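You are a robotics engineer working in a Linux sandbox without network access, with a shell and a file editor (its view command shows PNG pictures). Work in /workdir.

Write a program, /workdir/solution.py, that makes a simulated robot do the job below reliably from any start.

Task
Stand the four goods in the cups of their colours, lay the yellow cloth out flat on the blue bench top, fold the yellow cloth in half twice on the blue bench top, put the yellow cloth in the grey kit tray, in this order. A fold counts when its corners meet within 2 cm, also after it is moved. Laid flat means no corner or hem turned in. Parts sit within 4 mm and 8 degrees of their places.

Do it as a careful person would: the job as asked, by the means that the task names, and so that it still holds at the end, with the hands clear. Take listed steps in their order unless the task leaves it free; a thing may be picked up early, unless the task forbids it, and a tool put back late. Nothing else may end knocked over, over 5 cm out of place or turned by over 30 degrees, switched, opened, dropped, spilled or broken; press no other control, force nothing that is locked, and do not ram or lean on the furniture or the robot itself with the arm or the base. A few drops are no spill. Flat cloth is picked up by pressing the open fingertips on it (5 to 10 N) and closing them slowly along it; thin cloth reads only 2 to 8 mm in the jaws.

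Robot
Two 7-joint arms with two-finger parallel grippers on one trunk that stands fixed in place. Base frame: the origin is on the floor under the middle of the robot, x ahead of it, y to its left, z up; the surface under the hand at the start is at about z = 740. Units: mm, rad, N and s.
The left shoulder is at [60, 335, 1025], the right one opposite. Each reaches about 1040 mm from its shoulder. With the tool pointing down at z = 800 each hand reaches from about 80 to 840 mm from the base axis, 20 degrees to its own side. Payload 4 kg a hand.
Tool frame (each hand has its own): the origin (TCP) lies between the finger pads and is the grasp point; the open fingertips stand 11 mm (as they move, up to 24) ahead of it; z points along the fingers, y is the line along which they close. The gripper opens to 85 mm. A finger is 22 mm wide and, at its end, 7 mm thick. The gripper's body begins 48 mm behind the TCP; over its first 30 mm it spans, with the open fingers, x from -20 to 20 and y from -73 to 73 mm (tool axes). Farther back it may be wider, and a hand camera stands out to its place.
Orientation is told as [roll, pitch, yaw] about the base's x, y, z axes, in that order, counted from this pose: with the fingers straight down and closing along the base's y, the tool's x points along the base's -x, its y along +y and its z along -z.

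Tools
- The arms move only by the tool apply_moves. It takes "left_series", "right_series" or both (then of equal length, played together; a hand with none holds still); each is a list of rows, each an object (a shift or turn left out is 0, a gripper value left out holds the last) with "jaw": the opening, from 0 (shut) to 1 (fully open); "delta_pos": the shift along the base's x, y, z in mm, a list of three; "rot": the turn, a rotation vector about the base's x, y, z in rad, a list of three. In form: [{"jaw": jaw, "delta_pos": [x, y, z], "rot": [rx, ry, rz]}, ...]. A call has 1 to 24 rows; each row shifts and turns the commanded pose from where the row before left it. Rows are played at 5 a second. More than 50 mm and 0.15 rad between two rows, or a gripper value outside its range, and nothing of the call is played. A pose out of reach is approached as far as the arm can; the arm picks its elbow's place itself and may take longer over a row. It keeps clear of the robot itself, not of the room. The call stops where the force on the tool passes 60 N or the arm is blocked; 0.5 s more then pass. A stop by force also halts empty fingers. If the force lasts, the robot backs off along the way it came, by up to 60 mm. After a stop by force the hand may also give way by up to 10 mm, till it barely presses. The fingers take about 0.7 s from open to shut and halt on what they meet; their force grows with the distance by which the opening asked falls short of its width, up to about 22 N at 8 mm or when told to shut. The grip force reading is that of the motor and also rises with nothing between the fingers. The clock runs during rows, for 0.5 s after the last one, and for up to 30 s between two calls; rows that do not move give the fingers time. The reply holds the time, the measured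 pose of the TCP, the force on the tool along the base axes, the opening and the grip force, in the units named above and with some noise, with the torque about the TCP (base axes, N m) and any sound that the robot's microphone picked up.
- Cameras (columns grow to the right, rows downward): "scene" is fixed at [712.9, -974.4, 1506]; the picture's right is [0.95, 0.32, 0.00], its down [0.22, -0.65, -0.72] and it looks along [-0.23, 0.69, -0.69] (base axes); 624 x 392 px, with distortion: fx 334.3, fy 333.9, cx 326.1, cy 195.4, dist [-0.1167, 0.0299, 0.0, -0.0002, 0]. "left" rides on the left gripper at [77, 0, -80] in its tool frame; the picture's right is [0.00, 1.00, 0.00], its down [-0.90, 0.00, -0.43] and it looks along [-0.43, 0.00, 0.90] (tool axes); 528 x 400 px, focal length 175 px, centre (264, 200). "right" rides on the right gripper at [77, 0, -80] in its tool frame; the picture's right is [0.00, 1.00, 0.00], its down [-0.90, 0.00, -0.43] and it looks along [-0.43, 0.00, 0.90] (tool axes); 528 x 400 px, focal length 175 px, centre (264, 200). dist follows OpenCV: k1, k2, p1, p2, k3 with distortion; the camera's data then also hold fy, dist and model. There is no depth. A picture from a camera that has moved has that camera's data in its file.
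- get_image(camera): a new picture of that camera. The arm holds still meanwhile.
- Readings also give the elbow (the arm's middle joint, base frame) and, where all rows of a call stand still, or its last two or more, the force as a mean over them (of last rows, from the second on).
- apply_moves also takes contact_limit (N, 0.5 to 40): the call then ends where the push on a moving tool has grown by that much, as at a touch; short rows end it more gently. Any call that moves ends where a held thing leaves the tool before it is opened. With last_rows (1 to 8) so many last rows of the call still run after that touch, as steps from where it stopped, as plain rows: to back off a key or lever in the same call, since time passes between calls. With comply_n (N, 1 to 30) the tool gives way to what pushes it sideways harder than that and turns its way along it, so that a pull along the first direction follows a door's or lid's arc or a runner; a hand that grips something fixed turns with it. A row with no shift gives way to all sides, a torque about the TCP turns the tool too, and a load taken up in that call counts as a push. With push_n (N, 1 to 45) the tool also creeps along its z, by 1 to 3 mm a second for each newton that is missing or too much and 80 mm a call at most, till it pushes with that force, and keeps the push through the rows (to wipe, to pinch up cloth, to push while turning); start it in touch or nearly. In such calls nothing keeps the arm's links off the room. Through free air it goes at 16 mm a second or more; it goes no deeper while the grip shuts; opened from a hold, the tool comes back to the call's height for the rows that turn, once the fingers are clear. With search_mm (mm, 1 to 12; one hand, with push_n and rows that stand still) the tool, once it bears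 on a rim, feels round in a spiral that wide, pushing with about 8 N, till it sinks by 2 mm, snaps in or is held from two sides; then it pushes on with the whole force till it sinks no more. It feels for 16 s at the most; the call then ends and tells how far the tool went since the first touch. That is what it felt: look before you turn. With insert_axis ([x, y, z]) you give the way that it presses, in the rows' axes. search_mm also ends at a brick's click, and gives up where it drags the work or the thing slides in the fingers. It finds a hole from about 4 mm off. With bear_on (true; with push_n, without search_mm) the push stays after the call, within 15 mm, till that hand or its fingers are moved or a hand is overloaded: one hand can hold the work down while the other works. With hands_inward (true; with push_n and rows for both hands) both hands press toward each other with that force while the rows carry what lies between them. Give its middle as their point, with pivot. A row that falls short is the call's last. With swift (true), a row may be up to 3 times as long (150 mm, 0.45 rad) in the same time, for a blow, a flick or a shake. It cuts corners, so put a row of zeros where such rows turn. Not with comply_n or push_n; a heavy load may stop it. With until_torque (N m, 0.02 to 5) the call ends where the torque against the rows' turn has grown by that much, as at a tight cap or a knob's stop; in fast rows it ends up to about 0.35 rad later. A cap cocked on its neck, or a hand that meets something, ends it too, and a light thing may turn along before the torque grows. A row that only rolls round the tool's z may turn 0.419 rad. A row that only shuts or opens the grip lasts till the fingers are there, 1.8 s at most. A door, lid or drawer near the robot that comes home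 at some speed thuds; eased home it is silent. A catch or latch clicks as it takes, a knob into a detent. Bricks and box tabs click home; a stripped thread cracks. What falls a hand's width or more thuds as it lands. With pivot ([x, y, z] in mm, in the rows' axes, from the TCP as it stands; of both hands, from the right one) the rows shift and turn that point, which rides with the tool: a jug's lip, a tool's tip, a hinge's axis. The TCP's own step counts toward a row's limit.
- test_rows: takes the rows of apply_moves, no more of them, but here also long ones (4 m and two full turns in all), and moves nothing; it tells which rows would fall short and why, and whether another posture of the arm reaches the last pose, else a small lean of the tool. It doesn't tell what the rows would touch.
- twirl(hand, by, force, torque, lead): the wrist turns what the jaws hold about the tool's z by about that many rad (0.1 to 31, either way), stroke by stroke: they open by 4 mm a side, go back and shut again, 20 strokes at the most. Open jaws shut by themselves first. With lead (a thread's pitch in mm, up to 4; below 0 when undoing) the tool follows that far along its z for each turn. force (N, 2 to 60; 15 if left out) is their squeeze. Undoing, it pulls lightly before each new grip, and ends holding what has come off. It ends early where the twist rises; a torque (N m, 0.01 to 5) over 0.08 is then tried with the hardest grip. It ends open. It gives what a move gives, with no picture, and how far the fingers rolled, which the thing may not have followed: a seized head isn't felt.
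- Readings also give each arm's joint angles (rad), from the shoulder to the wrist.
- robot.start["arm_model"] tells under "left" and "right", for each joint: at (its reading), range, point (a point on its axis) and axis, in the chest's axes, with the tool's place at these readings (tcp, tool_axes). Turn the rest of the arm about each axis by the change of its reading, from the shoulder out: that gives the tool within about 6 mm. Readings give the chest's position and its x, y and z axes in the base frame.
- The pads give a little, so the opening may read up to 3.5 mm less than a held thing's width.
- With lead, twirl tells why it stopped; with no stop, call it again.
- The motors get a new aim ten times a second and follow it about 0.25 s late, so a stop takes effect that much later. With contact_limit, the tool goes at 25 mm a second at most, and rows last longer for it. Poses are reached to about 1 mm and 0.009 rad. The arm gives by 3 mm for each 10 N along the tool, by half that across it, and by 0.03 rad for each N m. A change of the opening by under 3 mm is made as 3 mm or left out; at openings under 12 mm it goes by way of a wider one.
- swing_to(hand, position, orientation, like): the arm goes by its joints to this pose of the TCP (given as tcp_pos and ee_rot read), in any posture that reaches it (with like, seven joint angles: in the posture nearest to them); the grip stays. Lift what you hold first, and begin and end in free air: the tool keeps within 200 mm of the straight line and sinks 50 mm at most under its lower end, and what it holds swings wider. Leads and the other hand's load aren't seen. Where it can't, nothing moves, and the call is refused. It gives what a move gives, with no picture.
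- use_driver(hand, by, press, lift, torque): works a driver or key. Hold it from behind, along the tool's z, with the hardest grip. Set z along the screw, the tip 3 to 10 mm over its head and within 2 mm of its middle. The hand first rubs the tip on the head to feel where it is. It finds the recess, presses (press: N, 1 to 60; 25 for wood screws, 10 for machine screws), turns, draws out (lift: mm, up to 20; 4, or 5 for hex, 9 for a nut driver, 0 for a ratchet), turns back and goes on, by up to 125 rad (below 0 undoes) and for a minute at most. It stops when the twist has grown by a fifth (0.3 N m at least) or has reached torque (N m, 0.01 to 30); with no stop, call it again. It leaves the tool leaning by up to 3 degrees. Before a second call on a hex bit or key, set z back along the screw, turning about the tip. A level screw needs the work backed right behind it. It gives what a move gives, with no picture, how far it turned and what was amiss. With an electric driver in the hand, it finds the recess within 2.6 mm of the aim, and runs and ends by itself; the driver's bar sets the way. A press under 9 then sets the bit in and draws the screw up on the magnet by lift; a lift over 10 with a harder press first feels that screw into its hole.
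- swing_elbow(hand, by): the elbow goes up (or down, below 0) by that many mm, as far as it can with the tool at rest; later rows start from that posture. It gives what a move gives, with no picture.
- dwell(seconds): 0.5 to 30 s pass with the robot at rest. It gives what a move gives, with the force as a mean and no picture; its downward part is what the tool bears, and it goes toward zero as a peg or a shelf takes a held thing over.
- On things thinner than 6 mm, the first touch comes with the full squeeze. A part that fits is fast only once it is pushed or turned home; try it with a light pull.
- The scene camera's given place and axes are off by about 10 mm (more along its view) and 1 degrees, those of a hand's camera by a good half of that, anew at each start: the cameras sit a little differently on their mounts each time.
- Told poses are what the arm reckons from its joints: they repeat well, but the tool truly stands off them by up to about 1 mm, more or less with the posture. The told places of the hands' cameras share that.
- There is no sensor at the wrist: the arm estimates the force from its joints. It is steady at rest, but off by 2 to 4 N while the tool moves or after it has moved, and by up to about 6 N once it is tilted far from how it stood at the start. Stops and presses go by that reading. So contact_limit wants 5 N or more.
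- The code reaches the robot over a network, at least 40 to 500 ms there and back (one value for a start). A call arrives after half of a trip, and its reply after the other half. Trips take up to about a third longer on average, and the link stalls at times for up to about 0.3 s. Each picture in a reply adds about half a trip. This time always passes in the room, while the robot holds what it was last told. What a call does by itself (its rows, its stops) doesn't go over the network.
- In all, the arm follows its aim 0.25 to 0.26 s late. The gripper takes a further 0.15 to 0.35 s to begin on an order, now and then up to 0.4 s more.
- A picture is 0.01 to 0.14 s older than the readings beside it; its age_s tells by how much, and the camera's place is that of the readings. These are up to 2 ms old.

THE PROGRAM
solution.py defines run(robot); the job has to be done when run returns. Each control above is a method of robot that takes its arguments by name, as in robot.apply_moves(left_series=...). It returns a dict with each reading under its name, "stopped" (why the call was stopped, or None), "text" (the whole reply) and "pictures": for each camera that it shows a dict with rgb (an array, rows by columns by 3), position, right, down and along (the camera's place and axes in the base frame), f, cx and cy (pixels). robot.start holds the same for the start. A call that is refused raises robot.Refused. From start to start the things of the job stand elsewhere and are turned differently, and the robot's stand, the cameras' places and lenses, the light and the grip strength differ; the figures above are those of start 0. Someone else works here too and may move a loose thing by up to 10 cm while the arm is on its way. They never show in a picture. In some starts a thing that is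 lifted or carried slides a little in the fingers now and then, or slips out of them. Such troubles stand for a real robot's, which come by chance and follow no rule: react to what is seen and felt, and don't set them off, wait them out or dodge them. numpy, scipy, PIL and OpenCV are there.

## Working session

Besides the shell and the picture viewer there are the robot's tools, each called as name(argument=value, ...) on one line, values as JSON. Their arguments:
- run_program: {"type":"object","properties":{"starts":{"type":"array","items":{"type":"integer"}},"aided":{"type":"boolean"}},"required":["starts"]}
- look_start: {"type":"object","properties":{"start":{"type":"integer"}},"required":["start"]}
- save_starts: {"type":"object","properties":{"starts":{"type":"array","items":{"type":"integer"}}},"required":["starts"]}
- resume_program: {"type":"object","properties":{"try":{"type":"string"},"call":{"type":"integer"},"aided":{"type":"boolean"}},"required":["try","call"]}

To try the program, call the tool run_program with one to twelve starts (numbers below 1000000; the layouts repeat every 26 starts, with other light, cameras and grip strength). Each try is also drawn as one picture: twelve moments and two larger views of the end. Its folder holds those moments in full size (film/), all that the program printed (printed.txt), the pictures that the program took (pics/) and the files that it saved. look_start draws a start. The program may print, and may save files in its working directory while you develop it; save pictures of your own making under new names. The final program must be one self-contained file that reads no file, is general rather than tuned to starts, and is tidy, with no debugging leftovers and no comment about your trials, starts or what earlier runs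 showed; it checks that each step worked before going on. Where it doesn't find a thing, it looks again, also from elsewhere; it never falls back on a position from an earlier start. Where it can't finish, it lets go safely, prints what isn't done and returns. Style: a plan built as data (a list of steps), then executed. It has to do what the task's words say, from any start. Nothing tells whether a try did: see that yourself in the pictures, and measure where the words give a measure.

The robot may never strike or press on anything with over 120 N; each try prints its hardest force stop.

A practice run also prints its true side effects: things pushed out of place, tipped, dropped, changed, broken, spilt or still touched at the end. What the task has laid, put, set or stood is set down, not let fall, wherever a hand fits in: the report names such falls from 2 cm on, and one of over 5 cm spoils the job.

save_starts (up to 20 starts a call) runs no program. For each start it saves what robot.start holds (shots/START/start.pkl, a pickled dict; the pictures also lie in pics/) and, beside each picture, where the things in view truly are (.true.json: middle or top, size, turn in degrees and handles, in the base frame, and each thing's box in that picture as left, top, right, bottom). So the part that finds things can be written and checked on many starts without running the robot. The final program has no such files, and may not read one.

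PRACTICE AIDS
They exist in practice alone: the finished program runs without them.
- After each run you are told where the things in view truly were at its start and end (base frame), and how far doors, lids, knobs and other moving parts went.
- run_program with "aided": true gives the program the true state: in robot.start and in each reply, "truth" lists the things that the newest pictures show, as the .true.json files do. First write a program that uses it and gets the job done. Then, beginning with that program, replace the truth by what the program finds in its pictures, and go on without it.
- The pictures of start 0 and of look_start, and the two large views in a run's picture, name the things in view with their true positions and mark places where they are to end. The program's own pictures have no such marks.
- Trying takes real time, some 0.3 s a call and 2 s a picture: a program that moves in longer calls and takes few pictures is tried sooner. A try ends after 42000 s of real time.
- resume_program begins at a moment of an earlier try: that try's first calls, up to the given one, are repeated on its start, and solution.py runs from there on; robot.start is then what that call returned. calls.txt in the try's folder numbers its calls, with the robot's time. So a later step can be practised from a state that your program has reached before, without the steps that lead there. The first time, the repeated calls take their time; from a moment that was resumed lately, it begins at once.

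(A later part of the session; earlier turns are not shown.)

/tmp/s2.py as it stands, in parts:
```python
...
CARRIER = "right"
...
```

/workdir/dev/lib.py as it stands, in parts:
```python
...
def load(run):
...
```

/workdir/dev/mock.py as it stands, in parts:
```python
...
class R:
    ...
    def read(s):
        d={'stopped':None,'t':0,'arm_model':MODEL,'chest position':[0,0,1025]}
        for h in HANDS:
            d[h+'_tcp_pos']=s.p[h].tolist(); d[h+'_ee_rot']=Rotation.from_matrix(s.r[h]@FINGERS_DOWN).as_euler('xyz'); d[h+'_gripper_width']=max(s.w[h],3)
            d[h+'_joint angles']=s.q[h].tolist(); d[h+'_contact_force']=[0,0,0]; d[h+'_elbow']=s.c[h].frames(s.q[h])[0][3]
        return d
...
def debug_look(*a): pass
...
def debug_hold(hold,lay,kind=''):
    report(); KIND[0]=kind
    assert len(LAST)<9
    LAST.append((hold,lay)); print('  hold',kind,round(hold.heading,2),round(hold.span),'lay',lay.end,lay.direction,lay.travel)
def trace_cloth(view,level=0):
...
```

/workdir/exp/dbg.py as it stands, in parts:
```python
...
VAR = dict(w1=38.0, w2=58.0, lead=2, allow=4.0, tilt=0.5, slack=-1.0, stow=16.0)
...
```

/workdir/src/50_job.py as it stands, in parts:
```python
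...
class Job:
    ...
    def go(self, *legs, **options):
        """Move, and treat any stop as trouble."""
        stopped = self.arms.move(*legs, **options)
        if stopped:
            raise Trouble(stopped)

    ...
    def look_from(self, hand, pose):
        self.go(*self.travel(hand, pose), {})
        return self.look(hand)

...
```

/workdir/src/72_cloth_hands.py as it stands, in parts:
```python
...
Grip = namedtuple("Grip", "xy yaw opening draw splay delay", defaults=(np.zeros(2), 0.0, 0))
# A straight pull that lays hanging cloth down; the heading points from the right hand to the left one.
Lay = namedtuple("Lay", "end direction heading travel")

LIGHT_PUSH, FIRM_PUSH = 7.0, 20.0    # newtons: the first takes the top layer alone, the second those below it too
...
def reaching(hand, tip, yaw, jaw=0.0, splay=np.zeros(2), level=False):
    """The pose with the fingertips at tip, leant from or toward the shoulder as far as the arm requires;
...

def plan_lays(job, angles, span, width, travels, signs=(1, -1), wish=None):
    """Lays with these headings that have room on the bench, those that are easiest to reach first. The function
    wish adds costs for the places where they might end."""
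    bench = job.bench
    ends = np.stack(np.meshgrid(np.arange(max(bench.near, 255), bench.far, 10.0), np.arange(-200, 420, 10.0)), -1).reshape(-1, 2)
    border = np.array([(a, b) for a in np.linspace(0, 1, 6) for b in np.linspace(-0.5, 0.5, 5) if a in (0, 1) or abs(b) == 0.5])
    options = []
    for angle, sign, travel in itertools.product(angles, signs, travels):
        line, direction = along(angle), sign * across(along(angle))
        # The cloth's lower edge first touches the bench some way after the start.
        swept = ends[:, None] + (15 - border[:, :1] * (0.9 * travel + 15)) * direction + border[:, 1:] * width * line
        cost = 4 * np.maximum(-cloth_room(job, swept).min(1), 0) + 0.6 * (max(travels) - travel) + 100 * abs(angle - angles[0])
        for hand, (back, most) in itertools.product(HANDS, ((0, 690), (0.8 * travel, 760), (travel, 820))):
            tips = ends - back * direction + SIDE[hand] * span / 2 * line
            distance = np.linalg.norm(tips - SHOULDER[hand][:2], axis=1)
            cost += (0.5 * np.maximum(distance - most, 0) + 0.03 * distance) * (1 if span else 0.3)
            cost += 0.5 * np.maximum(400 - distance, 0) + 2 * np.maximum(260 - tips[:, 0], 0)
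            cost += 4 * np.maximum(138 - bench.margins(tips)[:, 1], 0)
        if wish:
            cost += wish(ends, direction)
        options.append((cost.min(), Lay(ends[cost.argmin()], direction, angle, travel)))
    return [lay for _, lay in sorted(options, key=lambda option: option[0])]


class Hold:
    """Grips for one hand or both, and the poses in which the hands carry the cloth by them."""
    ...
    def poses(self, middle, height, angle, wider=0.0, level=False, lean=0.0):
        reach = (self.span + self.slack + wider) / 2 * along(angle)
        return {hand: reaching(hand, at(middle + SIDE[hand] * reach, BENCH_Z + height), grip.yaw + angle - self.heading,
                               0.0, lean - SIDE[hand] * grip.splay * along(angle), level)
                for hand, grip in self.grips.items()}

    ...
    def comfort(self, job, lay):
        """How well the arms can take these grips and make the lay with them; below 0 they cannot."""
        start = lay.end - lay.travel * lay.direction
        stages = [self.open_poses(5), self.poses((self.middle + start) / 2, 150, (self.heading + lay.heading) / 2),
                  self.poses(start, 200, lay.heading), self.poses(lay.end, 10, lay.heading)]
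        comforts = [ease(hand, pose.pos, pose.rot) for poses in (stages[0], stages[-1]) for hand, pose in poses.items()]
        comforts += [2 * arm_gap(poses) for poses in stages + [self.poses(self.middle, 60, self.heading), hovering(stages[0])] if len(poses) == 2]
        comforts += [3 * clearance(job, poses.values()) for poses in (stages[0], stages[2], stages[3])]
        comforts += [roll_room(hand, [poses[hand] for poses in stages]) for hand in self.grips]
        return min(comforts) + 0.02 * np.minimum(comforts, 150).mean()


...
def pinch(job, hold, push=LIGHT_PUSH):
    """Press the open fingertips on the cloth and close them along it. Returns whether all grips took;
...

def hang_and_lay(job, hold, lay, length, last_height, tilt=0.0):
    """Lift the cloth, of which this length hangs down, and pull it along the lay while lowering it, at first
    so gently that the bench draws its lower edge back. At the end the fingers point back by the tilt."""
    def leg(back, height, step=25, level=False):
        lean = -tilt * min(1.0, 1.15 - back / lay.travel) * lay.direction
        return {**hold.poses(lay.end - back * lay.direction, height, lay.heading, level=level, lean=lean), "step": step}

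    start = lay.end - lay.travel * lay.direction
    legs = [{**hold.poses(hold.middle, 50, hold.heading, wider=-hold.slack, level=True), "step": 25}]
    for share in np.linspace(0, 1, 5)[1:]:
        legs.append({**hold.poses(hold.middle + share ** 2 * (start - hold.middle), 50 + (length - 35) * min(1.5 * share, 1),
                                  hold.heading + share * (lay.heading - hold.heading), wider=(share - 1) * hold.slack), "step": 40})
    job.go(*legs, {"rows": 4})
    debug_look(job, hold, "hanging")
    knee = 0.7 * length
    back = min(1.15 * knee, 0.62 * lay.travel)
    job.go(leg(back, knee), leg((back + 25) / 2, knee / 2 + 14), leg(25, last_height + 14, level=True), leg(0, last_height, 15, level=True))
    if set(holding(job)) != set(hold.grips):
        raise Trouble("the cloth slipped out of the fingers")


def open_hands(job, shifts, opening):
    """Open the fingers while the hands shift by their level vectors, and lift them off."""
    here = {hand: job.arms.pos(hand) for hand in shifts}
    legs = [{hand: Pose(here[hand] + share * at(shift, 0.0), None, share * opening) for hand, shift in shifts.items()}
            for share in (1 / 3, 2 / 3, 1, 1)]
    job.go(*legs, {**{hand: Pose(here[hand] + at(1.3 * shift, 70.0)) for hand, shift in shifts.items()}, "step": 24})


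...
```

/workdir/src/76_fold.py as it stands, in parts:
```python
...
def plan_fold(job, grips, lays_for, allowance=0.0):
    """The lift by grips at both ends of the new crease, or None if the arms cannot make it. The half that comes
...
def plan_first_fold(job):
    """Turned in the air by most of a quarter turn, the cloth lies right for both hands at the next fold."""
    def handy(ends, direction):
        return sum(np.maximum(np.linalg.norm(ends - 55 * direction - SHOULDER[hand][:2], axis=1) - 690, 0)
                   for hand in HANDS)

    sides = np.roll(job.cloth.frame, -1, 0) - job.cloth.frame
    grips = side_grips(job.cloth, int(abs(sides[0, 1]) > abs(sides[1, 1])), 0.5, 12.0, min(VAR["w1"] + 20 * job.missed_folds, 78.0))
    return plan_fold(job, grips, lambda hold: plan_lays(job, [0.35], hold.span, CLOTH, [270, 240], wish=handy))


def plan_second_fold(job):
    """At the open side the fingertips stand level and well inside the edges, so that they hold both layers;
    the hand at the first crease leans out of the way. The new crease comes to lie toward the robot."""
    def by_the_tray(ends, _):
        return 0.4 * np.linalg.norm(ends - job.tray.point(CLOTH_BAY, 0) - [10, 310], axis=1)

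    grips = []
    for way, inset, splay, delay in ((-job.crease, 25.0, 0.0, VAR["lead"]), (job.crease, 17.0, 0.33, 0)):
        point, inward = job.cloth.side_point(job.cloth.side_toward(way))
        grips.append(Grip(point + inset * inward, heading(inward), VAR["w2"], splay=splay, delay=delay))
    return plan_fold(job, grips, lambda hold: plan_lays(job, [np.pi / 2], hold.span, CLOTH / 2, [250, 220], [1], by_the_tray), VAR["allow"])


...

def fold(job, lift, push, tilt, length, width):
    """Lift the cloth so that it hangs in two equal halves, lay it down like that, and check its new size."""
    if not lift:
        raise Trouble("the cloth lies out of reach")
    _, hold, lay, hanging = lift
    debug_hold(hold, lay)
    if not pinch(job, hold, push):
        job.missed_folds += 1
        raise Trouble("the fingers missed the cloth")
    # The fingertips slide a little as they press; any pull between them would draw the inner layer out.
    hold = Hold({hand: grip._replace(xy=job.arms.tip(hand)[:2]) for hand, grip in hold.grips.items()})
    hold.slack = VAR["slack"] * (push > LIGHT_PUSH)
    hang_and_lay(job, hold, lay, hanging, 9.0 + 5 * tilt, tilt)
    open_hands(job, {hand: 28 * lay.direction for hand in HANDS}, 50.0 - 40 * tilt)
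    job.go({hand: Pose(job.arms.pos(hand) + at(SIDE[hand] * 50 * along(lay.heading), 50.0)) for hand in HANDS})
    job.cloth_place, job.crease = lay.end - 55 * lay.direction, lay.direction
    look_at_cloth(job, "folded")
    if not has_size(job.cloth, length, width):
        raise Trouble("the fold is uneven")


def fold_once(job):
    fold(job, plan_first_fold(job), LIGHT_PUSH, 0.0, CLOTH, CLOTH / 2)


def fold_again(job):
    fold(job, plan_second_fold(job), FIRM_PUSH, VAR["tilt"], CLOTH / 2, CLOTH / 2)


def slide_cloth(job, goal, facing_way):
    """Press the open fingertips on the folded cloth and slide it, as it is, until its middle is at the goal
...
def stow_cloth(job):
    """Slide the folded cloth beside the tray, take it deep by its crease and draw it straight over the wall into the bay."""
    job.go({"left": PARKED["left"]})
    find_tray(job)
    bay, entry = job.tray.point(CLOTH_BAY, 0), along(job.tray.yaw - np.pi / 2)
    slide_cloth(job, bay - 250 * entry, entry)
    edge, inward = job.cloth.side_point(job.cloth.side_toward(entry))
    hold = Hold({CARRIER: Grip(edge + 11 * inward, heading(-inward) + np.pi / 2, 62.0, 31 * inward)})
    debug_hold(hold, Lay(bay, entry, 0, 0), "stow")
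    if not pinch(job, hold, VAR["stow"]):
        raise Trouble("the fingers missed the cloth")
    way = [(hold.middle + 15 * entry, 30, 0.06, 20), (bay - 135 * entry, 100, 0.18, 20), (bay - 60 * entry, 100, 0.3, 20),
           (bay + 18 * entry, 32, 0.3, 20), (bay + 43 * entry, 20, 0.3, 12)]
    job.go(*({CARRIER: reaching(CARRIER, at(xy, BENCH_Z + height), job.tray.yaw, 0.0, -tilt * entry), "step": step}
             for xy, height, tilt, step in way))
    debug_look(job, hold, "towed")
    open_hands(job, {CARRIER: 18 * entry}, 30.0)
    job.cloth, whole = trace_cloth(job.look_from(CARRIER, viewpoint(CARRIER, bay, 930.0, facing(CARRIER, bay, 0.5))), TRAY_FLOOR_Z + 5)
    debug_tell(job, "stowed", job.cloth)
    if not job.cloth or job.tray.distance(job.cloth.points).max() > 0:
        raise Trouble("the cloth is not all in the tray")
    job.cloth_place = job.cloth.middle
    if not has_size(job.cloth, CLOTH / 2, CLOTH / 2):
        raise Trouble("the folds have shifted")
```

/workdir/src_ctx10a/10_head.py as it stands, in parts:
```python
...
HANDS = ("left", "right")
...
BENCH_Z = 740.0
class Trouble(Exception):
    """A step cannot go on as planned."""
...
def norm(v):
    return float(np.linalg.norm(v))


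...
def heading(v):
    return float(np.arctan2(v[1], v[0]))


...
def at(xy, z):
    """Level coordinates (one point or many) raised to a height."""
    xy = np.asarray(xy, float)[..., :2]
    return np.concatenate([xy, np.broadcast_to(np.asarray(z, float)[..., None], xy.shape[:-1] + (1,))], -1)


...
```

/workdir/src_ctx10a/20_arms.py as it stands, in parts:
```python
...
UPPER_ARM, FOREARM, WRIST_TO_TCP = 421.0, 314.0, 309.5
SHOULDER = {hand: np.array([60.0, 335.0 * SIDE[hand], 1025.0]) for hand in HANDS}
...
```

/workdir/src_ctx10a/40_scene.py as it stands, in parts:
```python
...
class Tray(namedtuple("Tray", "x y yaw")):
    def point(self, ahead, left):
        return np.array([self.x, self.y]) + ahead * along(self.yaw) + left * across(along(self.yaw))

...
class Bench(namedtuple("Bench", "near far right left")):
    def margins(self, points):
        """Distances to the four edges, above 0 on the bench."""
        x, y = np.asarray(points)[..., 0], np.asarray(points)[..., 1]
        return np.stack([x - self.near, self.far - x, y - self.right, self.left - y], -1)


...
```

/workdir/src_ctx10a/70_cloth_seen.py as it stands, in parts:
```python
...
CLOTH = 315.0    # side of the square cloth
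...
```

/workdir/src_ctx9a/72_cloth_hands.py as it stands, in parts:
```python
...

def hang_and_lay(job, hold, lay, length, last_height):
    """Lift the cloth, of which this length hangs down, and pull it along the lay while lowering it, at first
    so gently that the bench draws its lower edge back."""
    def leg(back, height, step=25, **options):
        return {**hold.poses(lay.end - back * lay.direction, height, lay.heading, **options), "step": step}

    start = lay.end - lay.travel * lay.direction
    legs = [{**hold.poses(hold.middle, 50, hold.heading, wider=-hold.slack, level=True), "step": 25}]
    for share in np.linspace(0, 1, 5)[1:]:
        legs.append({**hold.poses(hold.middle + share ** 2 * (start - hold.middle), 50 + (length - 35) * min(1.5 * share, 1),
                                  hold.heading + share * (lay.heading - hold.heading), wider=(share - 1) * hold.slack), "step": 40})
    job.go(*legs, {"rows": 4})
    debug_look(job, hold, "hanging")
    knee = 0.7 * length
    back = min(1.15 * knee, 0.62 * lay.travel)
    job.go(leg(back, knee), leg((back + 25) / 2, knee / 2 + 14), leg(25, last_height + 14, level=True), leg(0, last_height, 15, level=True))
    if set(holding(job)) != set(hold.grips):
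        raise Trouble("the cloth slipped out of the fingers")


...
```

```bash
cd /workdir && cat dev/story.py dev/t48.py dev/t51.py dev/lib.py; python3 dev/story.py 048 | cut -c1-400; nproc
```

```text
# usage: story.py NNN : one line per start with the sequence of actions and the unevenness after each
import sys,re,glob; sys.path.insert(0,'/workdir/dev'); from lib import *
def events(run):
    L,cams,V,b,t=loadc(run); txt=open(f'/workdir/runs/{run}/dbg.txt').read().split('\n'); out=[]; act=dict(kind='start'); var={}
    for l in txt:
        m=re.match(r'## (seen|folded|stowed) call (\d+)',l)
        if m:
            v=[v for v in V if v.i<=int(m[2])][-1]; o,_=trace_cloth(v); tr=thing(v.truth,'cloth','own_corners')
            out.append(dict(act,label=m[1],o=o,v=v,c=np.array(tr['own_corners']) if tr else None,t=v.state['t'])); act=dict(kind='-')
        elif l.startswith('## var'): var=eval(l[7:],{'np':np})
        elif l.startswith('## hold'):
            m=re.match(r"## hold \d+ (\{.*?\}) span (\S+) lay \[.*?\] \[(.*?)\] (\d+) (\w+) slack (\S+)",l)
            act=dict(kind=m[5],var=var,grips=eval(m[1],{'np':np}),span=float(m[2]),d=np.array(m[3].split(),float),travel=int(m[4]),slack=float(m[6]))
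        elif l.startswith('## stroke'): w=np.array(eval(re.match(r'## stroke (\[.*\]) comfort',l)[1])); act=dict(kind='tow' if len(w)==2 else 'b' if len(w[0])==3 else 'g',ways=w)
        elif l.startswith('## corner') and out: out[-1].setdefault('close',[]).append([float(x) for x in l.split()[2:]])
        elif 'pinched' in l:
            act['jaws']=eval(re.search(r'\[.*?\]',l)[0])
            if min(act['jaws'])<=0.7 or max(act['jaws'])>=18: act['kind']+='MISS'
        elif 'another try' in l: act['kind']+='!'+l.split(': ',1)[1][:22].replace(' ','_')
        elif l.startswith('## Could not') or l.startswith('## goods failed'): act['kind']+='!!'+l.split(':',1)[-1][1:26].replace(' ','_')
    return out
if __name__=='__main__':
    for d in sorted(glob.glob(f'/workdir/runs/{sys.argv[1]}_start*')):
        E=events(os.path.basename(d)); s=''
        for i,e in enumerate(E):
            if not e['o']: s+=' none'; continue
            u=unevenness(e['o']); k=e['kind']; k={'turn':'U','tip':'T','length':'L','edge':'E','tow':'w','start':'S'}.get(k,k)
            if k=='E' and e['var'].get('kind'): k+=e['var']['kind'][0]+str(int(e['var']['flap']))+':'
            if e['label']!='seen' and e['c'] is not None:
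                D=np.sort([norm(a-b) for a,b in itertools.combinations(e['c'],2)]); s+=f" {e['label'][0].upper()}{k if '!' in k else ''}["+('%.0f,%.0f'%tuple(D[:2]) if e['o'].spread>0.4 else '%.0f'%D[-1])+']'; continue
            if i+1<len(E) and E[i+1]['label']=='folded': k+='<%.0f>'%min(norm(e['c'][0]-e['c'][2]),norm(e['c'][1]-e['c'][3]))
            s+=f" {k}{e['o'].spread*100:.0f}"+('{%s}'%','.join('%.0f'%x[2] for x in e['close']) if 'close' in e else '')
        print(os.path.basename(d)[4:],'t%d-%d'%(E[0]['t'],E[-1]['t']) if E else '',s)
# per fold-2 attempt: corners in the lay frame at each stage
import sys,re,glob; sys.path.insert(0,'/workdir/dev'); from lib import *
def C(L,i):
    for e in L[i::-1]:
        t=thing(e[1].get('truth'),'cloth','own_corners')
        if t: return np.array(t['own_corners'])
def err(c): return max(norm(a-b) for a,b in itertools.combinations(c,2))
for d in sorted(glob.glob(f'/workdir/runs/{sys.argv[1]}_start*')):
    run=os.path.basename(d); L=pickle.load(open(d+'/log.pkl','rb')); txt=open(d+'/dbg.txt').read().split('\n'); var={}; n=0; hold=None
    for l in txt:
        if l.startswith('## var'): var=eval(l[7:],{'np':np})
        m=re.match(r"## hold (\d+) (\{.*?\}) span (\S+) lay \[(.*?)\] \[(.*?)\] (\d+) (\w+) slack (\S+)",l)
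        if m and m[7]=='fold':
            hold=dict(i=int(m[1]),g=eval(m[2],{'np':np}),span=float(m[3]),end=np.array(m[4].split(),float),d=np.array(m[5].split(),float))
        if 'pinched' in l and hold: hold.setdefault('jaws',l.split('pinched')[1])
        m=re.match(r'## (folded|turned|stowed) call (\d+)',l)
        if m and hold and hold['span']<200:
            c=C(L,int(m[2]))
            if m[1]=='folded':
                c0=C(L,hold['i']); dd=hold['d']
                # pairs from fold 1
                order=np.argsort(c[:,2]); 
                # inner/outer: by before-fold height (top layer = outer)
                pairs=sorted(itertools.combinations(range(4),2),key=lambda p:norm(c0[p[0]]-c0[p[1]]))[:2]
                pairs=sorted(pairs,key=lambda p:c[list(p),2].mean())
                lo,hi=[sorted(p,key=lambda k:-c0[k,2]) for p in pairs]
                order=[lo[0],lo[1],hi[1],hi[0]]   # bottom(outer), inner, inner, top(outer)
                mid=hold['end']; side=np.sign((c.mean(0)[:2]-mid)@across(dd))
                ax=np.array([-dd,side*across(dd)])
                hold.update(order=order,side=side)
                print(run[4:],'w',var.get('w2'),'tilt',var.get('tilt'),'span %.0f'%hold['span'],hold['jaws'],'side',side)
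                # before: in frame of half
                g=np.array([v[:2] for v in hold['g'].values()]); gm=g.mean(0); ln=unit(g[0]-g[1]); ln*=np.sign((c0.mean(0)[:2]-gm)@ln)
                print('   pre   ',' '.join('(%3.0f,%3.0f,%2.0f)'%(abs((c0[k,:2]-gm)@across(ln)),(c0[k,:2]-gm)@ln,c0[k,2]-740) for k in order))
                print('   laid  ',' '.join('(%3.0f,%3.0f,%2.0f)'%(*(ax@(c[k,:2]-mid)),c[k,2]-740) for k in order),'E %.0f'%err(c))
            else:
                V=[e for e in L[:int(m[2])+1] if e[0]=='get_image'][-1]
                j=pickle.load(open(d+'/job.pkl','rb')); t=Tray(*j['tray']); en=along(t.yaw-np.pi/2)
                s=hold['side']; ax=np.array([-en,s*across(en)]); mid=c[:,:2].mean(0)
                print('   %-6s'%m[1],' '.join('(%3.0f,%3.0f,%2.0f)'%(*(ax@(c[k,:2]-mid)),c[k,2]-740) for k in hold['order']),'E %.0f'%err(c), hold['jaws'] if 0 else '')
# corner heights: flat, after fold 1 (which is on top), plus the history of each corner's height
import sys,re,glob; sys.path.insert(0,'/workdir/dev'); from story import *
for pat in sys.argv[1:]:
  for d in sorted(glob.glob(f'/workdir/runs/{pat}_start*')):
    E=events(os.path.basename(d))
    for i,e in enumerate(E):
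        if e['label']=='folded' and e['o'] and 0.45<e['o'].spread and e['c'] is not None and 'd' in e:
            c0,c1=E[i-1]['c'],e['c']; g=e['grips']; ln=unit(np.array(g['left'][:2])-g['right'][:2]); mid=np.mean([v[:2] for v in g.values()],0)
            top=((c0[:,:2]-mid)@across(ln))*np.sign(e['d']@across(along(0.35)))<0
            order=sorted(range(4),key=lambda q:(top[q],(c0[q,:2]-mid)@ln))
            u=-(c1[:,:2]-c1[:,:2].mean(0))@e['d']; v=np.abs((c1[:,:2]-c1[:,:2].mean(0))@across(e['d']))
            print(d[-2:],'flat z',(c0[order,2]-740).astype(int),'u',np.abs((c0[order,:2]-mid)@across(ln)).astype(int),'| folded z',(c1[order,2]-740).astype(int),'top-bot du',(u[order[2:]]-u[order[:2]]).astype(int),'dv',(v[order[2:]]-v[order[:2]]).astype(int),e['jaws'],'|',''.join(x['kind'][0] for x in E[max(0,i-5):i]))
import glob,pickle,sys,time,os
os.environ.setdefault('OMP_NUM_THREADS','1'); os.environ.setdefault('OPENBLAS_NUM_THREADS','1')
exec(compile('\n\n'.join(open(f).read() for f in sorted(glob.glob('/workdir/src/*.py'))),'sol','exec'))
def debug(*a):
    if os.environ.get("D"): print("   ",*a)
VAR=dict(w1=38.0,w2=58.0,allow=6.0,push=20.0,stow=7.0)
def unevenness(o): return max((1-o.spread)/0.035,(CLOTH-o.sides.min())/12,o.corner_gaps.max()/10,o.raggedness/8)
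np.set_printoptions(precision=2,suppress=True,linewidth=200)
def load(run):
    L=pickle.load(open(f'/workdir/runs/{run}/log.pkl','rb')); st=L[0][1]; cams={}; V=[]
    for h in HANDS:
        if os.path.exists(f'/workdir/runs/{run}/job.pkl'):
            cams[h]=Camera.__new__(Camera); vars(cams[h]).update(pickle.load(open(f'/workdir/runs/{run}/job.pkl','rb'))['cams'][h])
        else: cams[h]=Camera(st['pictures'][h],np.array(st[h+'_tcp_pos'])); cams[h].balance(st['pictures'][h])
    last=None
    for i,e in enumerate(L):
        r=e[1]
        if 'left_tcp_pos' in r: last=r
        for h in HANDS:
            if h in r.get('pictures',{}) and last:
                v=View(h,cams[h],r['pictures'][h],last[h+'_tcp_pos']); v.i=i; v.state=last; v.truth=r.get('truth'); V.append(v)
    return L,cams,V
def thing(T,n,key='centre'):
    for t in T or []:
        if n in t['name'] and key in t: return t
def bgr(v): return np.clip(v.rgb[:,:,::-1]*255,0,255).astype('uint8').copy()
def tile(ims,cols,out='/workdir/view/a.png',sc=1):
    ims=[cv2.resize(i,None,fx=sc,fy=sc,interpolation=cv2.INTER_AREA if sc<1 else cv2.INTER_CUBIC) for i in ims]
    h=max(i.shape[0] for i in ims); w=max(i.shape[1] for i in ims)
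    ims=[cv2.copyMakeBorder(i,0,h-i.shape[0],0,w-i.shape[1],0) for i in ims]
    while len(ims)%cols: ims.append(np.zeros_like(ims[0]))
    cv2.imwrite(out,np.vstack([np.hstack(ims[i:i+cols]) for i in range(0,len(ims),cols)]))
_cal={}
def loadc(run):
    L,cams,V=load(run); f=f'/workdir/runs/{run}/fix.pkl'
    if os.path.exists(f'/workdir/runs/{run}/job.pkl'):
        j=pickle.load(open(f'/workdir/runs/{run}/job.pkl','rb')); return L,cams,V,Bench(*j['bench']),Tray(*j['tray'])
    if not os.path.exists(f):
        k=next((i for i in range(2,len(V)-7) if [v.hand for v in V[i:i+8]]==['left','right']*4),None)
        b,t,a=calibrate(V[k:k+8],cams); pickle.dump(({h:cams[h].fix for h in cams},tuple(b),tuple(t)),open(f,'wb'))
    fx,b,t=pickle.load(open(f,'rb'))
    for h in cams: cams[h].fix=fx[h]
    return L,cams,V,Bench(*b),Tray(*t)
def topview(v,c=None,half=230,cell=1.0,z=743,marks=True):
    t=thing(v.truth,'cloth')
    if c is None: c=np.array(t['centre'][:2])
    g=np.arange(half,-half,-cell); G=np.stack(np.meshgrid(g,g,indexing='ij'),-1)+c
    im=cv2.remap(bgr(v),v.project(at(G,z)).astype('float32'),None,cv2.INTER_CUBIC)
    if t and marks:
        for k,p in enumerate(t['own_corners']):
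            q=v.on_level(v.project(np.array(p)),z); px=((c+half-q)/cell)[::-1].astype(int)
            cv2.circle(im,tuple(map(int,px)),4,(0,0,255) if p[2]<748 else (255,0,255),1); cv2.putText(im,str(k),(int(px[0])+5,int(px[1])-5),0,0.4,(0,0,0),1)
    return im
def draw_outline(im,o,c,half=230,frame=True):
    px=lambda q:tuple(int(round(x)) for x in (c+half-q)[::-1])
    for p in o.points[::2]: cv2.circle(im,px(p),0,(0,0,0),-1)
    for k in o.corners: cv2.circle(im,px(o.points[k]),6,(255,255,255),1)
    if frame:
        for k in range(4): cv2.line(im,px(o.frame[k-1]),px(o.frame[k]),(0,255,0),1)
def draw_grips(im,grips,c,half=230):
    for h,g in grips.items():
        a=along(g.yaw); n=across(a)
        for s in (-1,1):
            q=np.array([g.xy+a*u+n*s*(g.opening/2+w) for u,w in ((-11,0),(11,0),(11,7),(-11,7))])
            cv2.polylines(im,[np.round((c+half-q)[:,::-1]).astype(np.int32)],True,(0,0,255) if h=='right' else (255,0,0),2)
start76 t122-892  S21 T25 L31 T35 L48 edge!stopped_in_row_3_(righ22 T28 L31 E66 E82 E92 w<426>98{2,1,2,4} F[8,9] F[27] S[19] -!!again.26 T24 T37 L34 E49 L54 E87 w97{3,3,0,6} g<431>98{4} F[8,10] -!!the_cloth_lies_out_of_rea50 E47 T38 L31
start77 t136-885  S27 tip!stopped_in_row_8_(left20 T39 L39 E43 L54 E70 E95 w98{4,2,-1,8} g99{9} b99{9} g99{9} U75 E96 w<434>99{2,2,2,1} F[4,13] F[25] S[21] -!!again.26 T16 T17 T37 L43 E51 L45 E74 w86
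start78 t137-898  S23 tipMISS23 T49 L49 E78 w80 E94 w<438>99{-2,0,3,2} F[9,13] F[17] S[29] -!!again.28 T15 T36 L75 w83 E92 w99{2,-2,8} g<439>99{5,1} F[9,11] F[27] S[29] -!!again.28 T22 T40 L58 E94
start79 t147-883  S24 T40 L47 E69 T44 L61 E85 L50 E68 T48 T53 L57 E96 w98{2,10} g98{7} b98{7} g98{6,2,3} U74 E95 w97 w98{2,9} g<440>99{4,1,2} F[5,7] F[20] S[19] -!!again.27
start80 t464-891  start!it_does_not_go_into_it!stopped_in_row_2_(righ!right_hand_out_of_reac!right_hand_out_of_reac20 T31 length!stopped_in_row_3_(righ20 T37 L33 T29 T32 L48 E64 E96 w98 g99 b100{5,5,3,4,3} U75 E97
start81 t190-884  S24 T53 L60 E85 L59 E86 w86 E92 w99{10} g100{10} b<439>100{4,1,2,5} F[7,17] F[18] S[31] -!!again.27 T19 T25 T32 L47 E83 E91 w98{5,3,5} g97{5,9} g98{10} b98{7} g98{6}
start82 t269-858  start!stopped_in_row_9_(righ!the_fingers_missed_it.!the_fingers_missed_it.!the_fingers_missed_it.!the_fingers_missed_it.!the_fingers_missed_it.!the_fingers_missed_it.!the_fingers_missed_it.!the_fingers_missed_it.!the_fingers_missed_it.!the_fingers_missed_it.!!spray_bottle,_air_blower22 T35 L35 edgeMISS33 T40 lengthMISS40 L60 E87 w97 w97 g98 b98 g98{3,3,-1} U78 E93 g96{1,1,4} g97 
start83 t184-871  S20 T43 L60 E90 E80 w88 w93 w93{1,2,-1,4} w95 w97 w94 w96{5} g95{4,1,2,-1} E96 w100{3,10} g100{9} b100{9} g100{10,1,3} U75 E96 w100{9} g100{9} b100{3,-2,3,4} fold!!the_cloth_slipped_out_of_44 T29 L32
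start84 t136-878  S19 T34 L46 E62 E86 w94 w97 edgeMISS97 E90 w92 w98 w94 w94{2,5} g94{5} b94{4,7} g95{5,0} w97 w<439>100{2,3,2,4} F[4,9] F[13] S[18] -!!again.26 T57 length!stopped_in_row_1_(left57 E62 E81
start85 t299-820  start!it_does_not_go_into_it20 T43 lengthMISS42 L37 E69 edge!the_cloth_slipped_out_32 T33 L39 E83 E81 w86 w89 E92 w97 w98{4,5} g99{5} b99{5} g<441>99{4,2,3} F[3,16] F[34]
start86 t182-827  S22 T27 T48 L64 E94 w99{9} g<438>99{5,3,3,2} F[4,7] F[19] S[17] -!!again.26 T18 T34 L50 E88 w94 w95 w<437>99{3,1,2,5} F[7,8] F[15]
start87 t263-845  start!it_does_not_go_into_it19 T46 L44 E46 L66 E94 w<441>98{2,1,2,2} F[4,17] F[31] S[25] -!!again.28 T18 T39 L32 E61 E78 w82 E89 w<436>98{1,4,1,-0} F[4,9] F[23]
2
```

```bash
cd /workdir && python3 dev/t51.py 048 | cut -c1-150; python3 dev/t48.py 048 | grep -A4 "w 58.0" | cut -c1-110
```

```text
76 flat z [3 1 3 8] u [153 156 159 151] | folded z [ 1  3  2 11] top-bot du [7 0] dv [ 3 -1] [3.2, 2.3] | leeet
76 flat z [1 1 1 1] u [152 152 149 156] | folded z [ 6 11  6 10] top-bot du [4 8] dv [-6  4] [2.9, 2.9] | eletg
77 flat z [1 2 3 8] u [157 159 157 150] | folded z [ 3  1  5 12] top-bot du [2 3] dv [ 2 -4] [2.5, 3.1] | bgtet
78 flat z [1 2 8 1] u [156 158 157 156] | folded z [1 1 9 2] top-bot du [8 2] dv [-7  8] [4.4, 2.5] | letet
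78 flat z [11  4  1  1] u [155 156 154 159] | folded z [1 1 1 4] top-bot du [9 8] dv [-5  3] [4.0, 2.9] | ltetg
79 flat z [7 6 1 1] u [155 156 160 158] | folded z [1 1 7 2] top-bot du [4 1] dv [ 0 -4] [2.9, 2.9] | tettg
81 flat z [ 2  8  1 11] u [157 154 156 160] | folded z [ 1  1  1 15] top-bot du [6 2] dv [ 2 -9] [2.9, 2.9] | tetgb
82 flat z [1 1 2 8] u [157 154 155 158] | folded z [ 6  9  6 12] top-bot du [3 1] dv [-4  2] [2.9, 2.3] | bgtet
84 flat z [12  1  3  1] u [154 159 156 155] | folded z [1 1 8 2] top-bot du [5 3] dv [-1  0] [2.7, 2.3] | gbgtt
85 flat z [ 3  1 11  3] u [154 154 156 160] | folded z [ 1  6 16  7] top-bot du [2 2] dv [-5 -1] [4.5, 3.8] | ttgbg
86 flat z [5 1 1 1] u [153 155 160 154] | folded z [1 3 3 6] top-bot du [ 3 -1] dv [ 0 -5] [3.2, 3.2] | tletg
86 flat z [1 2 4 3] u [153 151 155 157] | folded z [5 1 9 3] top-bot du [5 3] dv [ 4 -5] [2.8, 2.8] | lettt
87 flat z [1 1 1 1] u [155 152 158 158] | folded z [1 4 2 1] top-bot du [ 2 15] dv [-2 -4] [4.5, 5.1] | lelet
87 flat z [1 3 1 6] u [155 156 155 155] | folded z [5 1 4 6] top-bot du [3 7] dv [-2  3] [4.5, 2.6] | eetet
start78 w 58.0 tilt 0.5 span 117  [11.6, 6.1] [742, 744] side -1.0
   pre    (157, 85, 9) (164, 77, 1) (153, 75, 1) (161, 77, 2)
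   laid   (117, 79, 1) (133, 72, 1) (118, 74, 4) (123, 77, 9) E 17
   turned ( -5,  4, 1) ( 10, -4, 1) ( -5, -2, 4) ( -1,  2, 9) E 17 
   stowed ( 10,  0, 5) ( 11, -4, 6) ( -7, -3,13) (-14,  6,13) E 29 
--
start82 w 58.0 tilt 0.0 span 117  [4.1, 10.7] [744, 742] side 1.0
   pre    (157, 82, 6) (162, 78, 6) (151, 79, 9) (153, 81,12)
   laid   (114, 74, 1) (136, 59, 1) (117, 72,12) (120, 75,15) E 27
   turned ( -8,  3, 1) ( 16, -8, 1) ( -4,  1,12) ( -3,  4,15) E 26 
start84 w 58.0 tilt 0.5 span 116  [3.9, 3.1] [742, 744] side -1.0
   pre    (158, 79, 8) (159, 73, 1) (158, 71, 1) (157, 75, 2)
   laid   (111, 77, 1) (117, 70, 6) (121, 72, 7) (118, 72, 9) E 13
   turned ( -4,  4, 1) (  0, -3, 6) (  3, -1, 8) (  0, -0,10) E 12 
   stowed (  3,  8, 5) (  1, -9,10) ( -1, -2, 9) ( -4,  3,10) E 18 
start85 w 58.0 tilt 0.5 span 115  [6.3, 4.9] [744, 742] side 1.0
   pre    (154, 79,16) (159, 76, 1) (156, 79, 6) (154, 81, 7)
   laid   ( 86, 78, 1) (110, 90, 3) (119, 83, 5) (117, 84, 8) E 34
   turned (-23, -5, 1) (  2,  7, 3) ( 11, -1, 5) (  9, -1, 7) E 34 
start86 w 38.0 tilt 0.5 span 116  [5.6, 6.9] [744, 742] side 1.0
--
start86 w 58.0 tilt 0.5 span 118  [4.3, 4.3] [744, 742] side 1.0
   pre    (162, 78, 9) (157, 72, 5) (156, 83, 1) (150, 86, 3)
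   laid   (111, 84, 1) (116, 76, 1) (124, 78, 5) (113, 83, 9) E 15
   turned ( -5,  4, 1) (  0, -4, 1) (  8, -2, 6) ( -4,  2, 9) E 15 
start87 w 58.0 tilt 0.0 span 117  [6.1, 9.3] [742, 744] side -1.0
   pre    (156, 67, 4) (152, 83, 1) (162, 80, 1) (159, 82, 2)
   laid   (125, 75, 1) (117, 85, 3) (116, 92, 1) (101, 95, 5) E 31
   turned (  9,-13, 1) (  1, -2, 3) (  2,  5, 1) (-13,  9, 5) E 31 
   stowed (  8,-14, 8) (-10, -1, 9) (  7,  6, 6) ( -4,  8, 7) E 25 
```

```bash
cd /workdir && grep -n "comfort\|## hold.*fold\|Could not\|## folded" runs/048_start76/dbg.txt | tail -12 | cut -c1-260; python3 - <<'E'
import pickle,glob,numpy as np,re
for d in sorted(glob.glob('/workdir/runs/048_start*')):
    j=pickle.load(open(d+'/job.pkl','rb')); 
    H=[re.search(r"span (\S+) lay \[(.*?)\] \[(.*?)\] (\d+) fold",l) for l in open(d+'/dbg.txt') if l.startswith('## hold') and ' fold ' in l]
    print(d[-2:],np.round(j['bench']).astype(int),np.round(j['tray'],2),[(m[2],m[3][:11],m[4]) for m in H[:2]])
E
sed -n 1,60p src/40_scene.py
```

```text
488:    comfort 9.72
503:## stroke [[[390, 168], [345, 173], [300, 175]], [[381, -104], [336, -107], [291, -105]]] comfort 0 [0.08, 0.04]
525:## stroke [[[292, 188], [276, 204]]] comfort 0 [0.16]
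538:    comfort 35.80
540:    comfort 35.80
541:## hold 328 {'left': [430.6, 187.4, -1.59, 38.0], 'right': [425.1, -100.3, 4.69, 38.0]} span 287.75 lay [395. 240.] [-0.34  0.94] 270 fold slack 0.00
555:## folded call 339 [[293, 61, 746], [581, 175, 751], [588, 168, 750], [301, 59, 746]] [310, 10, 307, 8, 314, 303] open 0.50 top 755.00
564:    comfort -40.34
568:## Could not fold the cloth in half again: the cloth lies out of reach.
575:    comfort 42.46
605:    comfort 20.89
619:    comfort 16.42
76 [ 216  794 -555  544] [ 415.24 -294.91    0.  ] [('495. -20.', ' 0.34 -0.94', '270'), ('385.  10.', '-1.  0.', '250')]
77 [ 216  794 -555  543] [ 413.91 -294.5     0.  ] [('495. -10.', ' 0.34 -0.94', '270'), ('385.  20.', '-1.  0.', '250')]
78 [ 266  844 -606  494] [ 465.18 -345.47    0.  ] [('526.17 -50.  ', ' 0.34 -0.94', '270'), ('436.17 -40.  ', '-1.  0.', '250')]
79 [ 415  993 -555  544] [ 614.71 -295.22   -0.  ] [('585.43 140.  ', '-0.34  0.94', '240'), ('565.43  10.  ', '-1.  0.', '250')]
80 [ 316  894 -555  545] [ 5.1430e+02 -2.9436e+02  1.0000e-02] []
81 [ 365  943 -605  494] [ 564.89 -345.82    0.  ] [('544.88 180.  ', '-0.34  0.94', '270'), ('534.88 -40.  ', '-1.  0.', '250')]
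82 [ 365  943 -605  495] [ 564.7  -344.64    0.  ] [('545. 180.', '-0.34  0.94', '270'), ('535. -30.', '-1.  0.', '250')]
83 [ 416  994 -606  494] [ 615.15 -344.78   -0.  ] [('585.65 140.  ', '-0.34  0.94', '240')]
84 [ 266  844 -554  544] [ 465.19 -294.81    0.  ] [('526.04 -50.  ', ' 0.34 -0.94', '270'), ('436.04  20.  ', '-1.  0.', '250')]
85 [ 416  993 -456  642] [ 6.4053e+02 -1.9007e+02  6.0000e-02] [('586.35 210.  ', '-0.34  0.94', '240'), ('526.35  90.  ', '-1.  0.', '250')]
86 [ 365  943 -556  544] [ 564.68 -294.94   -0.  ] [('544.78 180.  ', '-0.34  0.94', '270'), ('534.78  10.  ', '-1.  0.', '250')]
87 [ 267  845 -606  492] [ 5.0678e+02 -3.5863e+02  1.1000e-01] [('526.75 -50.  ', ' 0.34 -0.94', '270'), ('456.75 -50.  ', '-1.  0.', '250')]
# ---------------------------------------------------------------- bench, tray and calibration

TRAY_HALF = np.array([143.0, 108.0])     # along and across the tray
TRAY_FLOOR_Z, TRAY_RIM_Z, CUP_RIM_Z = BENCH_Z + 4, BENCH_Z + 30, BENCH_Z + 24
CUP_ROW, CLOTH_BAY = 106.0, -36.0        # along the tray, from its middle
# Place across the tray and radius of the middle of the rim.
CUPS = {"purple": (-81.1, 16.7), "red": (-24.1, 23.7), "orange": (28.9, 14.7), "teal": (78.9, 19.75)}


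class Tray(namedtuple("Tray", "x y yaw")):
    def point(self, ahead, left):
        return np.array([self.x, self.y]) + ahead * along(self.yaw) + left * across(along(self.yaw))

    def local(self, points):
        return (np.asarray(points)[..., :2] - [self.x, self.y]) @ np.array([along(self.yaw), across(along(self.yaw))]).T

    def distance(self, points):
        """Level distance to the tray's outer wall, below 0 inside it."""
        over = np.abs(self.local(points)) - TRAY_HALF
        return np.linalg.norm(np.maximum(over, 0), axis=-1) + np.minimum(over.max(-1), 0)

    def cup(self, colour):
        return self.point(CUP_ROW, CUPS[colour][0])


class Bench(namedtuple("Bench", "near far right left")):
    def margins(self, points):
        """Distances to the four edges, above 0 on the bench."""
        x, y = np.asarray(points)[..., 0], np.asarray(points)[..., 1]
        return np.stack([x - self.near, self.far - x, y - self.right, self.left - y], -1)


def spot_cups(view):
    """Search a whole picture for the row of cups. Returns the rough tray and the pixel of each cup seen."""
    cell, half = 2.0, 230
    origin = view.eye[:2] - cell * half
    grid = origin + cell * np.stack(np.meshgrid(*[np.arange(2 * half)] * 2), -1)
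    pixels = view.project(at(grid, CUP_RIM_Z)).astype(np.float32)
    peaks = {}
    for colour, (_, radius) in CUPS.items():
        top = cv2.remap(view.mask(colour) * view.hsv[..., 2] ** 2, pixels, None, cv2.INTER_LINEAR)
        distance = cell * np.hypot(*np.mgrid[-15:16, -15:16])
        rim, hole = np.exp(-0.5 * ((distance - radius) / 2.0) ** 2), distance < 0.6 * radius
        match = cv2.filter2D(top, -1, (rim / rim.sum() - 0.7 * hole / hole.sum()).astype(np.float32))
        rows, columns = np.nonzero((match == cv2.dilate(match, disc(6))) & (match > 0.015))
        order = np.argsort(-match[rows, columns])[:5]
        peaks[colour] = [(grid[r, c], match[r, c]) for r, c in zip(rows[order], columns[order])]
    best, best_score = None, 0.0
    for first, second in itertools.combinations(CUPS, 2):
        for (a, _), (b, _) in itertools.product(peaks[first], peaks[second]):
            step = (b - a) / (CUPS[second][0] - CUPS[first][0])
            if abs(norm(step) - 1) > 0.13:
                continue
            seen = {colour: (place, match) for colour in CUPS for place, match in peaks[colour]
                    if norm(a + step * (CUPS[colour][0] - CUPS[first][0]) - place) < 7}
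            score = sum(np.sqrt(match) for _, match in seen.values())
            if len(seen) >= 3 and score > best_score:
                ahead = -across(unit(step))
                middle = a - step * CUPS[first][0] - CUP_ROW * ahead
                best_score = score
```

```bash
cd /workdir && cp -r src src_ctx11a && python3 - <<'E'
import re
p='src/72_cloth_hands.py'; s=open(p).read()
s=s.replace('''# A straight pull that lays hanging cloth down; the heading points from the right hand to the left one.
Lay = namedtuple("Lay", "end direction heading travel")''','''# A straight pull that lays hanging cloth down; the heading points from the right hand to the left one.
# At its end the fingers point back by the tilt, so that the layers need not bend sharply below them.
Lay = namedtuple("Lay", "end direction heading travel tilt", defaults=(0.0,))''')
s=s.replace("def plan_lays(job, angles, span, width, travels, signs=(1, -1), wish=None):","def plan_lays(job, angles, span, width, travels, signs=(1, -1), wish=None, tilt=0.0):")
s=s.replace('''            cost += 4 * np.maximum(138 - bench.margins(tips)[:, 1], 0)
        if wish:
            cost += wish(ends, direction)
        options.append((cost.min(), Lay(ends[cost.argmin()], direction, angle, travel)))''','''            cost += 4 * np.maximum(138 - bench.margins(tips)[:, 1], 0)
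            if tilt and not back:
                wrists = tips + WRIST_TO_TCP * np.sin(tilt) * direction
                distance = np.linalg.norm(wrists - SHOULDER[hand][:2], axis=1)
                cost += np.maximum(np.abs(distance - 515) - 185, 0) + 4 * np.maximum(125 - bench.margins(wrists)[:, 3], 0)
        if wish:
            cost += wish(ends, direction)
        options.append((cost.min(), Lay(ends[cost.argmin()], direction, angle, travel, tilt)))''')
s=s.replace("self.poses(start, 200, lay.heading), self.poses(lay.end, 10, lay.heading)]","self.poses(start, 200, lay.heading), self.poses(lay.end, 10, lay.heading, lean=-lay.tilt * lay.direction)]")
s=s.replace('''def hang_and_lay(job, hold, lay, length, last_height, tilt=0.0):
    """Lift the cloth, of which this length hangs down, and pull it along the lay while lowering it, at first
    so gently that the bench draws its lower edge back. At the end the fingers point back by the tilt."""
    def leg(back, height, step=25, level=False):
        lean = -tilt *''','''def hang_and_lay(job, hold, lay, length, last_height):
    """Lift the cloth, of which this length hangs down, and pull it along the lay while lowering it, at first
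    so gently that the bench draws its lower edge back."""
    def leg(back, height, step=25, level=False):
        lean = -lay.tilt *''')
open(p,'w').write(s)

p='src/76_fold.py'; s=open(p).read()
s=s.replace('''    return plan_fold(job, grips, lambda hold: plan_lays(job, [0.35], hold.span, CLOTH, [270, 240], wish=handy))''',
'''    for tilt in (VAR["tilt1"], 0.0):
        lift = plan_fold(job, grips, lambda hold: plan_lays(job, [0.35], hold.span, CLOTH, [270, 240], wish=handy, tilt=tilt), 4.0 - 3 * tilt)
        if lift:
            return lift
    return None''')
s=s.replace('''    return plan_fold(job, grips, lambda hold: plan_lays(job, [np.pi / 2], hold.span, CLOTH / 2, [250, 220], [1], by_the_tray), VAR["allow"])''',
'''    for tilt in (VAR["tilt"], 0.5):
        lift = plan_fold(job, grips, lambda hold: plan_lays(job, [np.pi / 2], hold.span, CLOTH / 2, [250, 220], [1], by_the_tray, tilt), VAR["allow"])
        if lift:
            return lift
    return None''')
s=s.replace("def fold(job, lift, push, tilt, length, width):","def fold(job, lift, push, length, width):")
s=s.replace('''    hang_and_lay(job, hold, lay, hanging, 9.0 + 5 * tilt, tilt)
    open_hands(job, {hand: 28 * lay.direction for hand in HANDS}, 50.0 - 40 * tilt)''','''    hang_and_lay(job, hold, lay, hanging, 9.0 + 5 * lay.tilt)
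    open_hands(job, {hand: 28 * lay.direction for hand in HANDS}, 50.0 - 40 * lay.tilt)''')
s=s.replace("LIGHT_PUSH, 0.0, CLOTH, CLOTH / 2)","LIGHT_PUSH, CLOTH, CLOTH / 2)")
s=s.replace('''    fold(job, plan_second_fold(job), FIRM_PUSH, VAR["tilt"], CLOTH / 2, CLOTH / 2)''','''    lift = plan_second_fold(job)
    if not lift:
        place = np.array([min(job.bench.near + 240, 600), job.tray.point(0, 330)[1]])
        slide_cloth(job, place, np.array([0.0, np.copysign(1.0, job.crease[1])]))
        lift = plan_second_fold(job)
    fold(job, lift, FIRM_PUSH, CLOTH / 2, CLOTH / 2)''')
a=s.index('    hold = Hold({CARRIER: Grip(edge + 11'); b=s.index('    job.cloth, whole = trace_cloth(job.look_from(CARRIER')
s=s[:a]+'''    bite = VAR["bite"]
    hold = Hold({CARRIER: Grip(edge + (bite / 2 - 10) * inward, heading(-inward) + np.pi / 2, bite + 20, (bite / 2 + 10) * inward)})
    debug_hold(hold, Lay(bay, entry, 0, 0), "stow")
    if not pinch(job, hold, VAR["stow"]):
        raise Trouble("the fingers missed the cloth")
    end, length = 85 - bite, CLOTH / 2 - bite
    if VAR["way"] == "tow":
        way = [(-135, 100, 20), (-60, 100, 20), (end - 25, 40, 20)]
    else:
        way = [(-160, length + 25, 20), (-70, length + 20, 20), (end - 0.6 * length, 0.8 * length, 20), (end - 25, 45, 20)]
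    way = [(hold.middle + 15 * entry, 30, 20)] + [(bay + ahead * entry, height, step) for ahead, height, step in way + [(end, 24, 12), (end, 12, 5)]]
    job.go(*({CARRIER: reaching(CARRIER, at(xy, BENCH_Z + height), job.tray.yaw), "step": step} for xy, height, step in way), {})
    debug_look(job, hold, "towed")
    open_hands(job, {CARRIER: 17 * entry}, 30.0)
'''+s[b:]
open(p,'w').write(s)
E
cat dev/vs.sh; cat dev/mock.py | head -40
```

```text
#!/bin/bash
cd /workdir; echo "V = {**dict(grip='scoop', bite=42.0, w=58.0, push=16.0, tilt=0.0, way='tow', low=12, open=30.0), **dict($1)}" > exp/var.py; dev/build.sh exp/dbg.py exp/state.py exp/var.py exp/s2.py exp/r6.py
# kinematic dry run of the cloth stage with scripted outlines: catches code errors, reports reach and arm gaps
import sys,os; os.chdir('/tmp'); src=open('/workdir/solution.py').read(); exec(compile(src,'solution.py','exec'))
def poly(P):
    P=np.array(P,float); return Outline(np.concatenate([np.linspace(a,b,60,endpoint=False) for a,b in zip(P,np.roll(P,-1,0))]))
def rect(c,d,l,w): return poly([c+d*a*l/2+across(d)*b*w/2 for a,b in ((-1,-1),(1,-1),(1,1),(-1,1))])
import pickle; MODEL=pickle.load(open('/workdir/dev/ik.pkl','rb'))[0]
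class R:
    class Refused(Exception): pass
    def __init__(s):
        s.c={h:Chain(MODEL[h],[0,0,1025]) for h in HANDS}; s.q={h:s.c[h].at.copy() for h in HANDS}; s.swings=0
        s.p={h:s.c[h].tcp+[0,0,1025] for h in HANDS}; s.r={h:np.array(MODEL[h]['tool_axes']).T for h in HANDS}; s.w={h:85.0 for h in HANDS}; s.start=s.read(); s.worst={}; s.rows=0
    def read(s):
        d={'stopped':None,'t':0,'arm_model':MODEL,'chest position':[0,0,1025]}
        for h in HANDS:
            d[h+'_tcp_pos']=s.p[h].tolist(); d[h+'_ee_rot']=Rotation.from_matrix(s.r[h]@FINGERS_DOWN).as_euler('xyz'); d[h+'_gripper_width']=max(s.w[h],3)
            d[h+'_joint angles']=s.q[h].tolist(); d[h+'_contact_force']=[0,0,0]; d[h+'_elbow']=s.c[h].frames(s.q[h])[0][3]
        return d
    def settle(s,h):
        c=s.c[h]; Q=np.eye(3)
        for own in turn(c.axes*(s.q[h]-c.at)[:,None]): Q=Q@own
        Q=Q@np.array(MODEL[h]['tool_axes']).T; s.q[h]=c.after(s.q[h],dict(delta_pos=s.p[h]-c.frames(s.q[h])[2],rot=Rotation.from_matrix(s.r[h]@Q.T).as_rotvec()))
    def swing_elbow(s,hand,by):
        c=s.c[hand]; s.swings+=1
        for _ in range(200):
            P,A,t=c.frames(s.q[hand]); n=np.linalg.svd(np.c_[np.cross(A,t-P)/1000,A].T)[2][-1]*0.03
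            z=[c.frames(s.q[hand]+k*n)[0][3][2] for k in (0,1,-1)]; k=np.argmax(z)
            if k==0: break
            s.q[hand]=s.q[hand]+n*(0,1,-1)[k]
        s.settle(hand); return s.read()
    def apply_moves(s,**k):
        n=len(k.get('left_series') or k['right_series']); assert n<=24
        for i in range(n):
            s.rows+=1
            for h in HANDS:
                if h+'_series' in k:
                    row=k[h+'_series'][i]; assert norm(row['delta_pos'])<=50 and norm(row['rot'])<=0.15
                    s.p[h]=s.p[h]+row['delta_pos']; s.r[h]=turn(row['rot'])@s.r[h]; s.w[h]=row.get('jaw',s.w[h]/85)*85
                    s.q[h]=s.c[h].after(s.q[h],row); s.settle(h)
                a=posture(h,s.p[h],s.r[h]); q=s.q[h]; lim=np.minimum(q-s.c[h].ranges[:,0],s.c[h].ranges[:,1]-q)
                for key,v in (('span',735-a.span),('j%d'%(lim.argmin()+1),100*lim.min()+8),('q2',100*q[1]+12),('wall',job.bench.left-s.c[h].frames(q)[0][3][1]-55),('low',hand_corners(Pose(s.p[h],s.r[h],s.w[h]))[:,2].min()-740)): s.worst[h[0]+key]=min(s.worst.get(h[0]+key,999),v)
```

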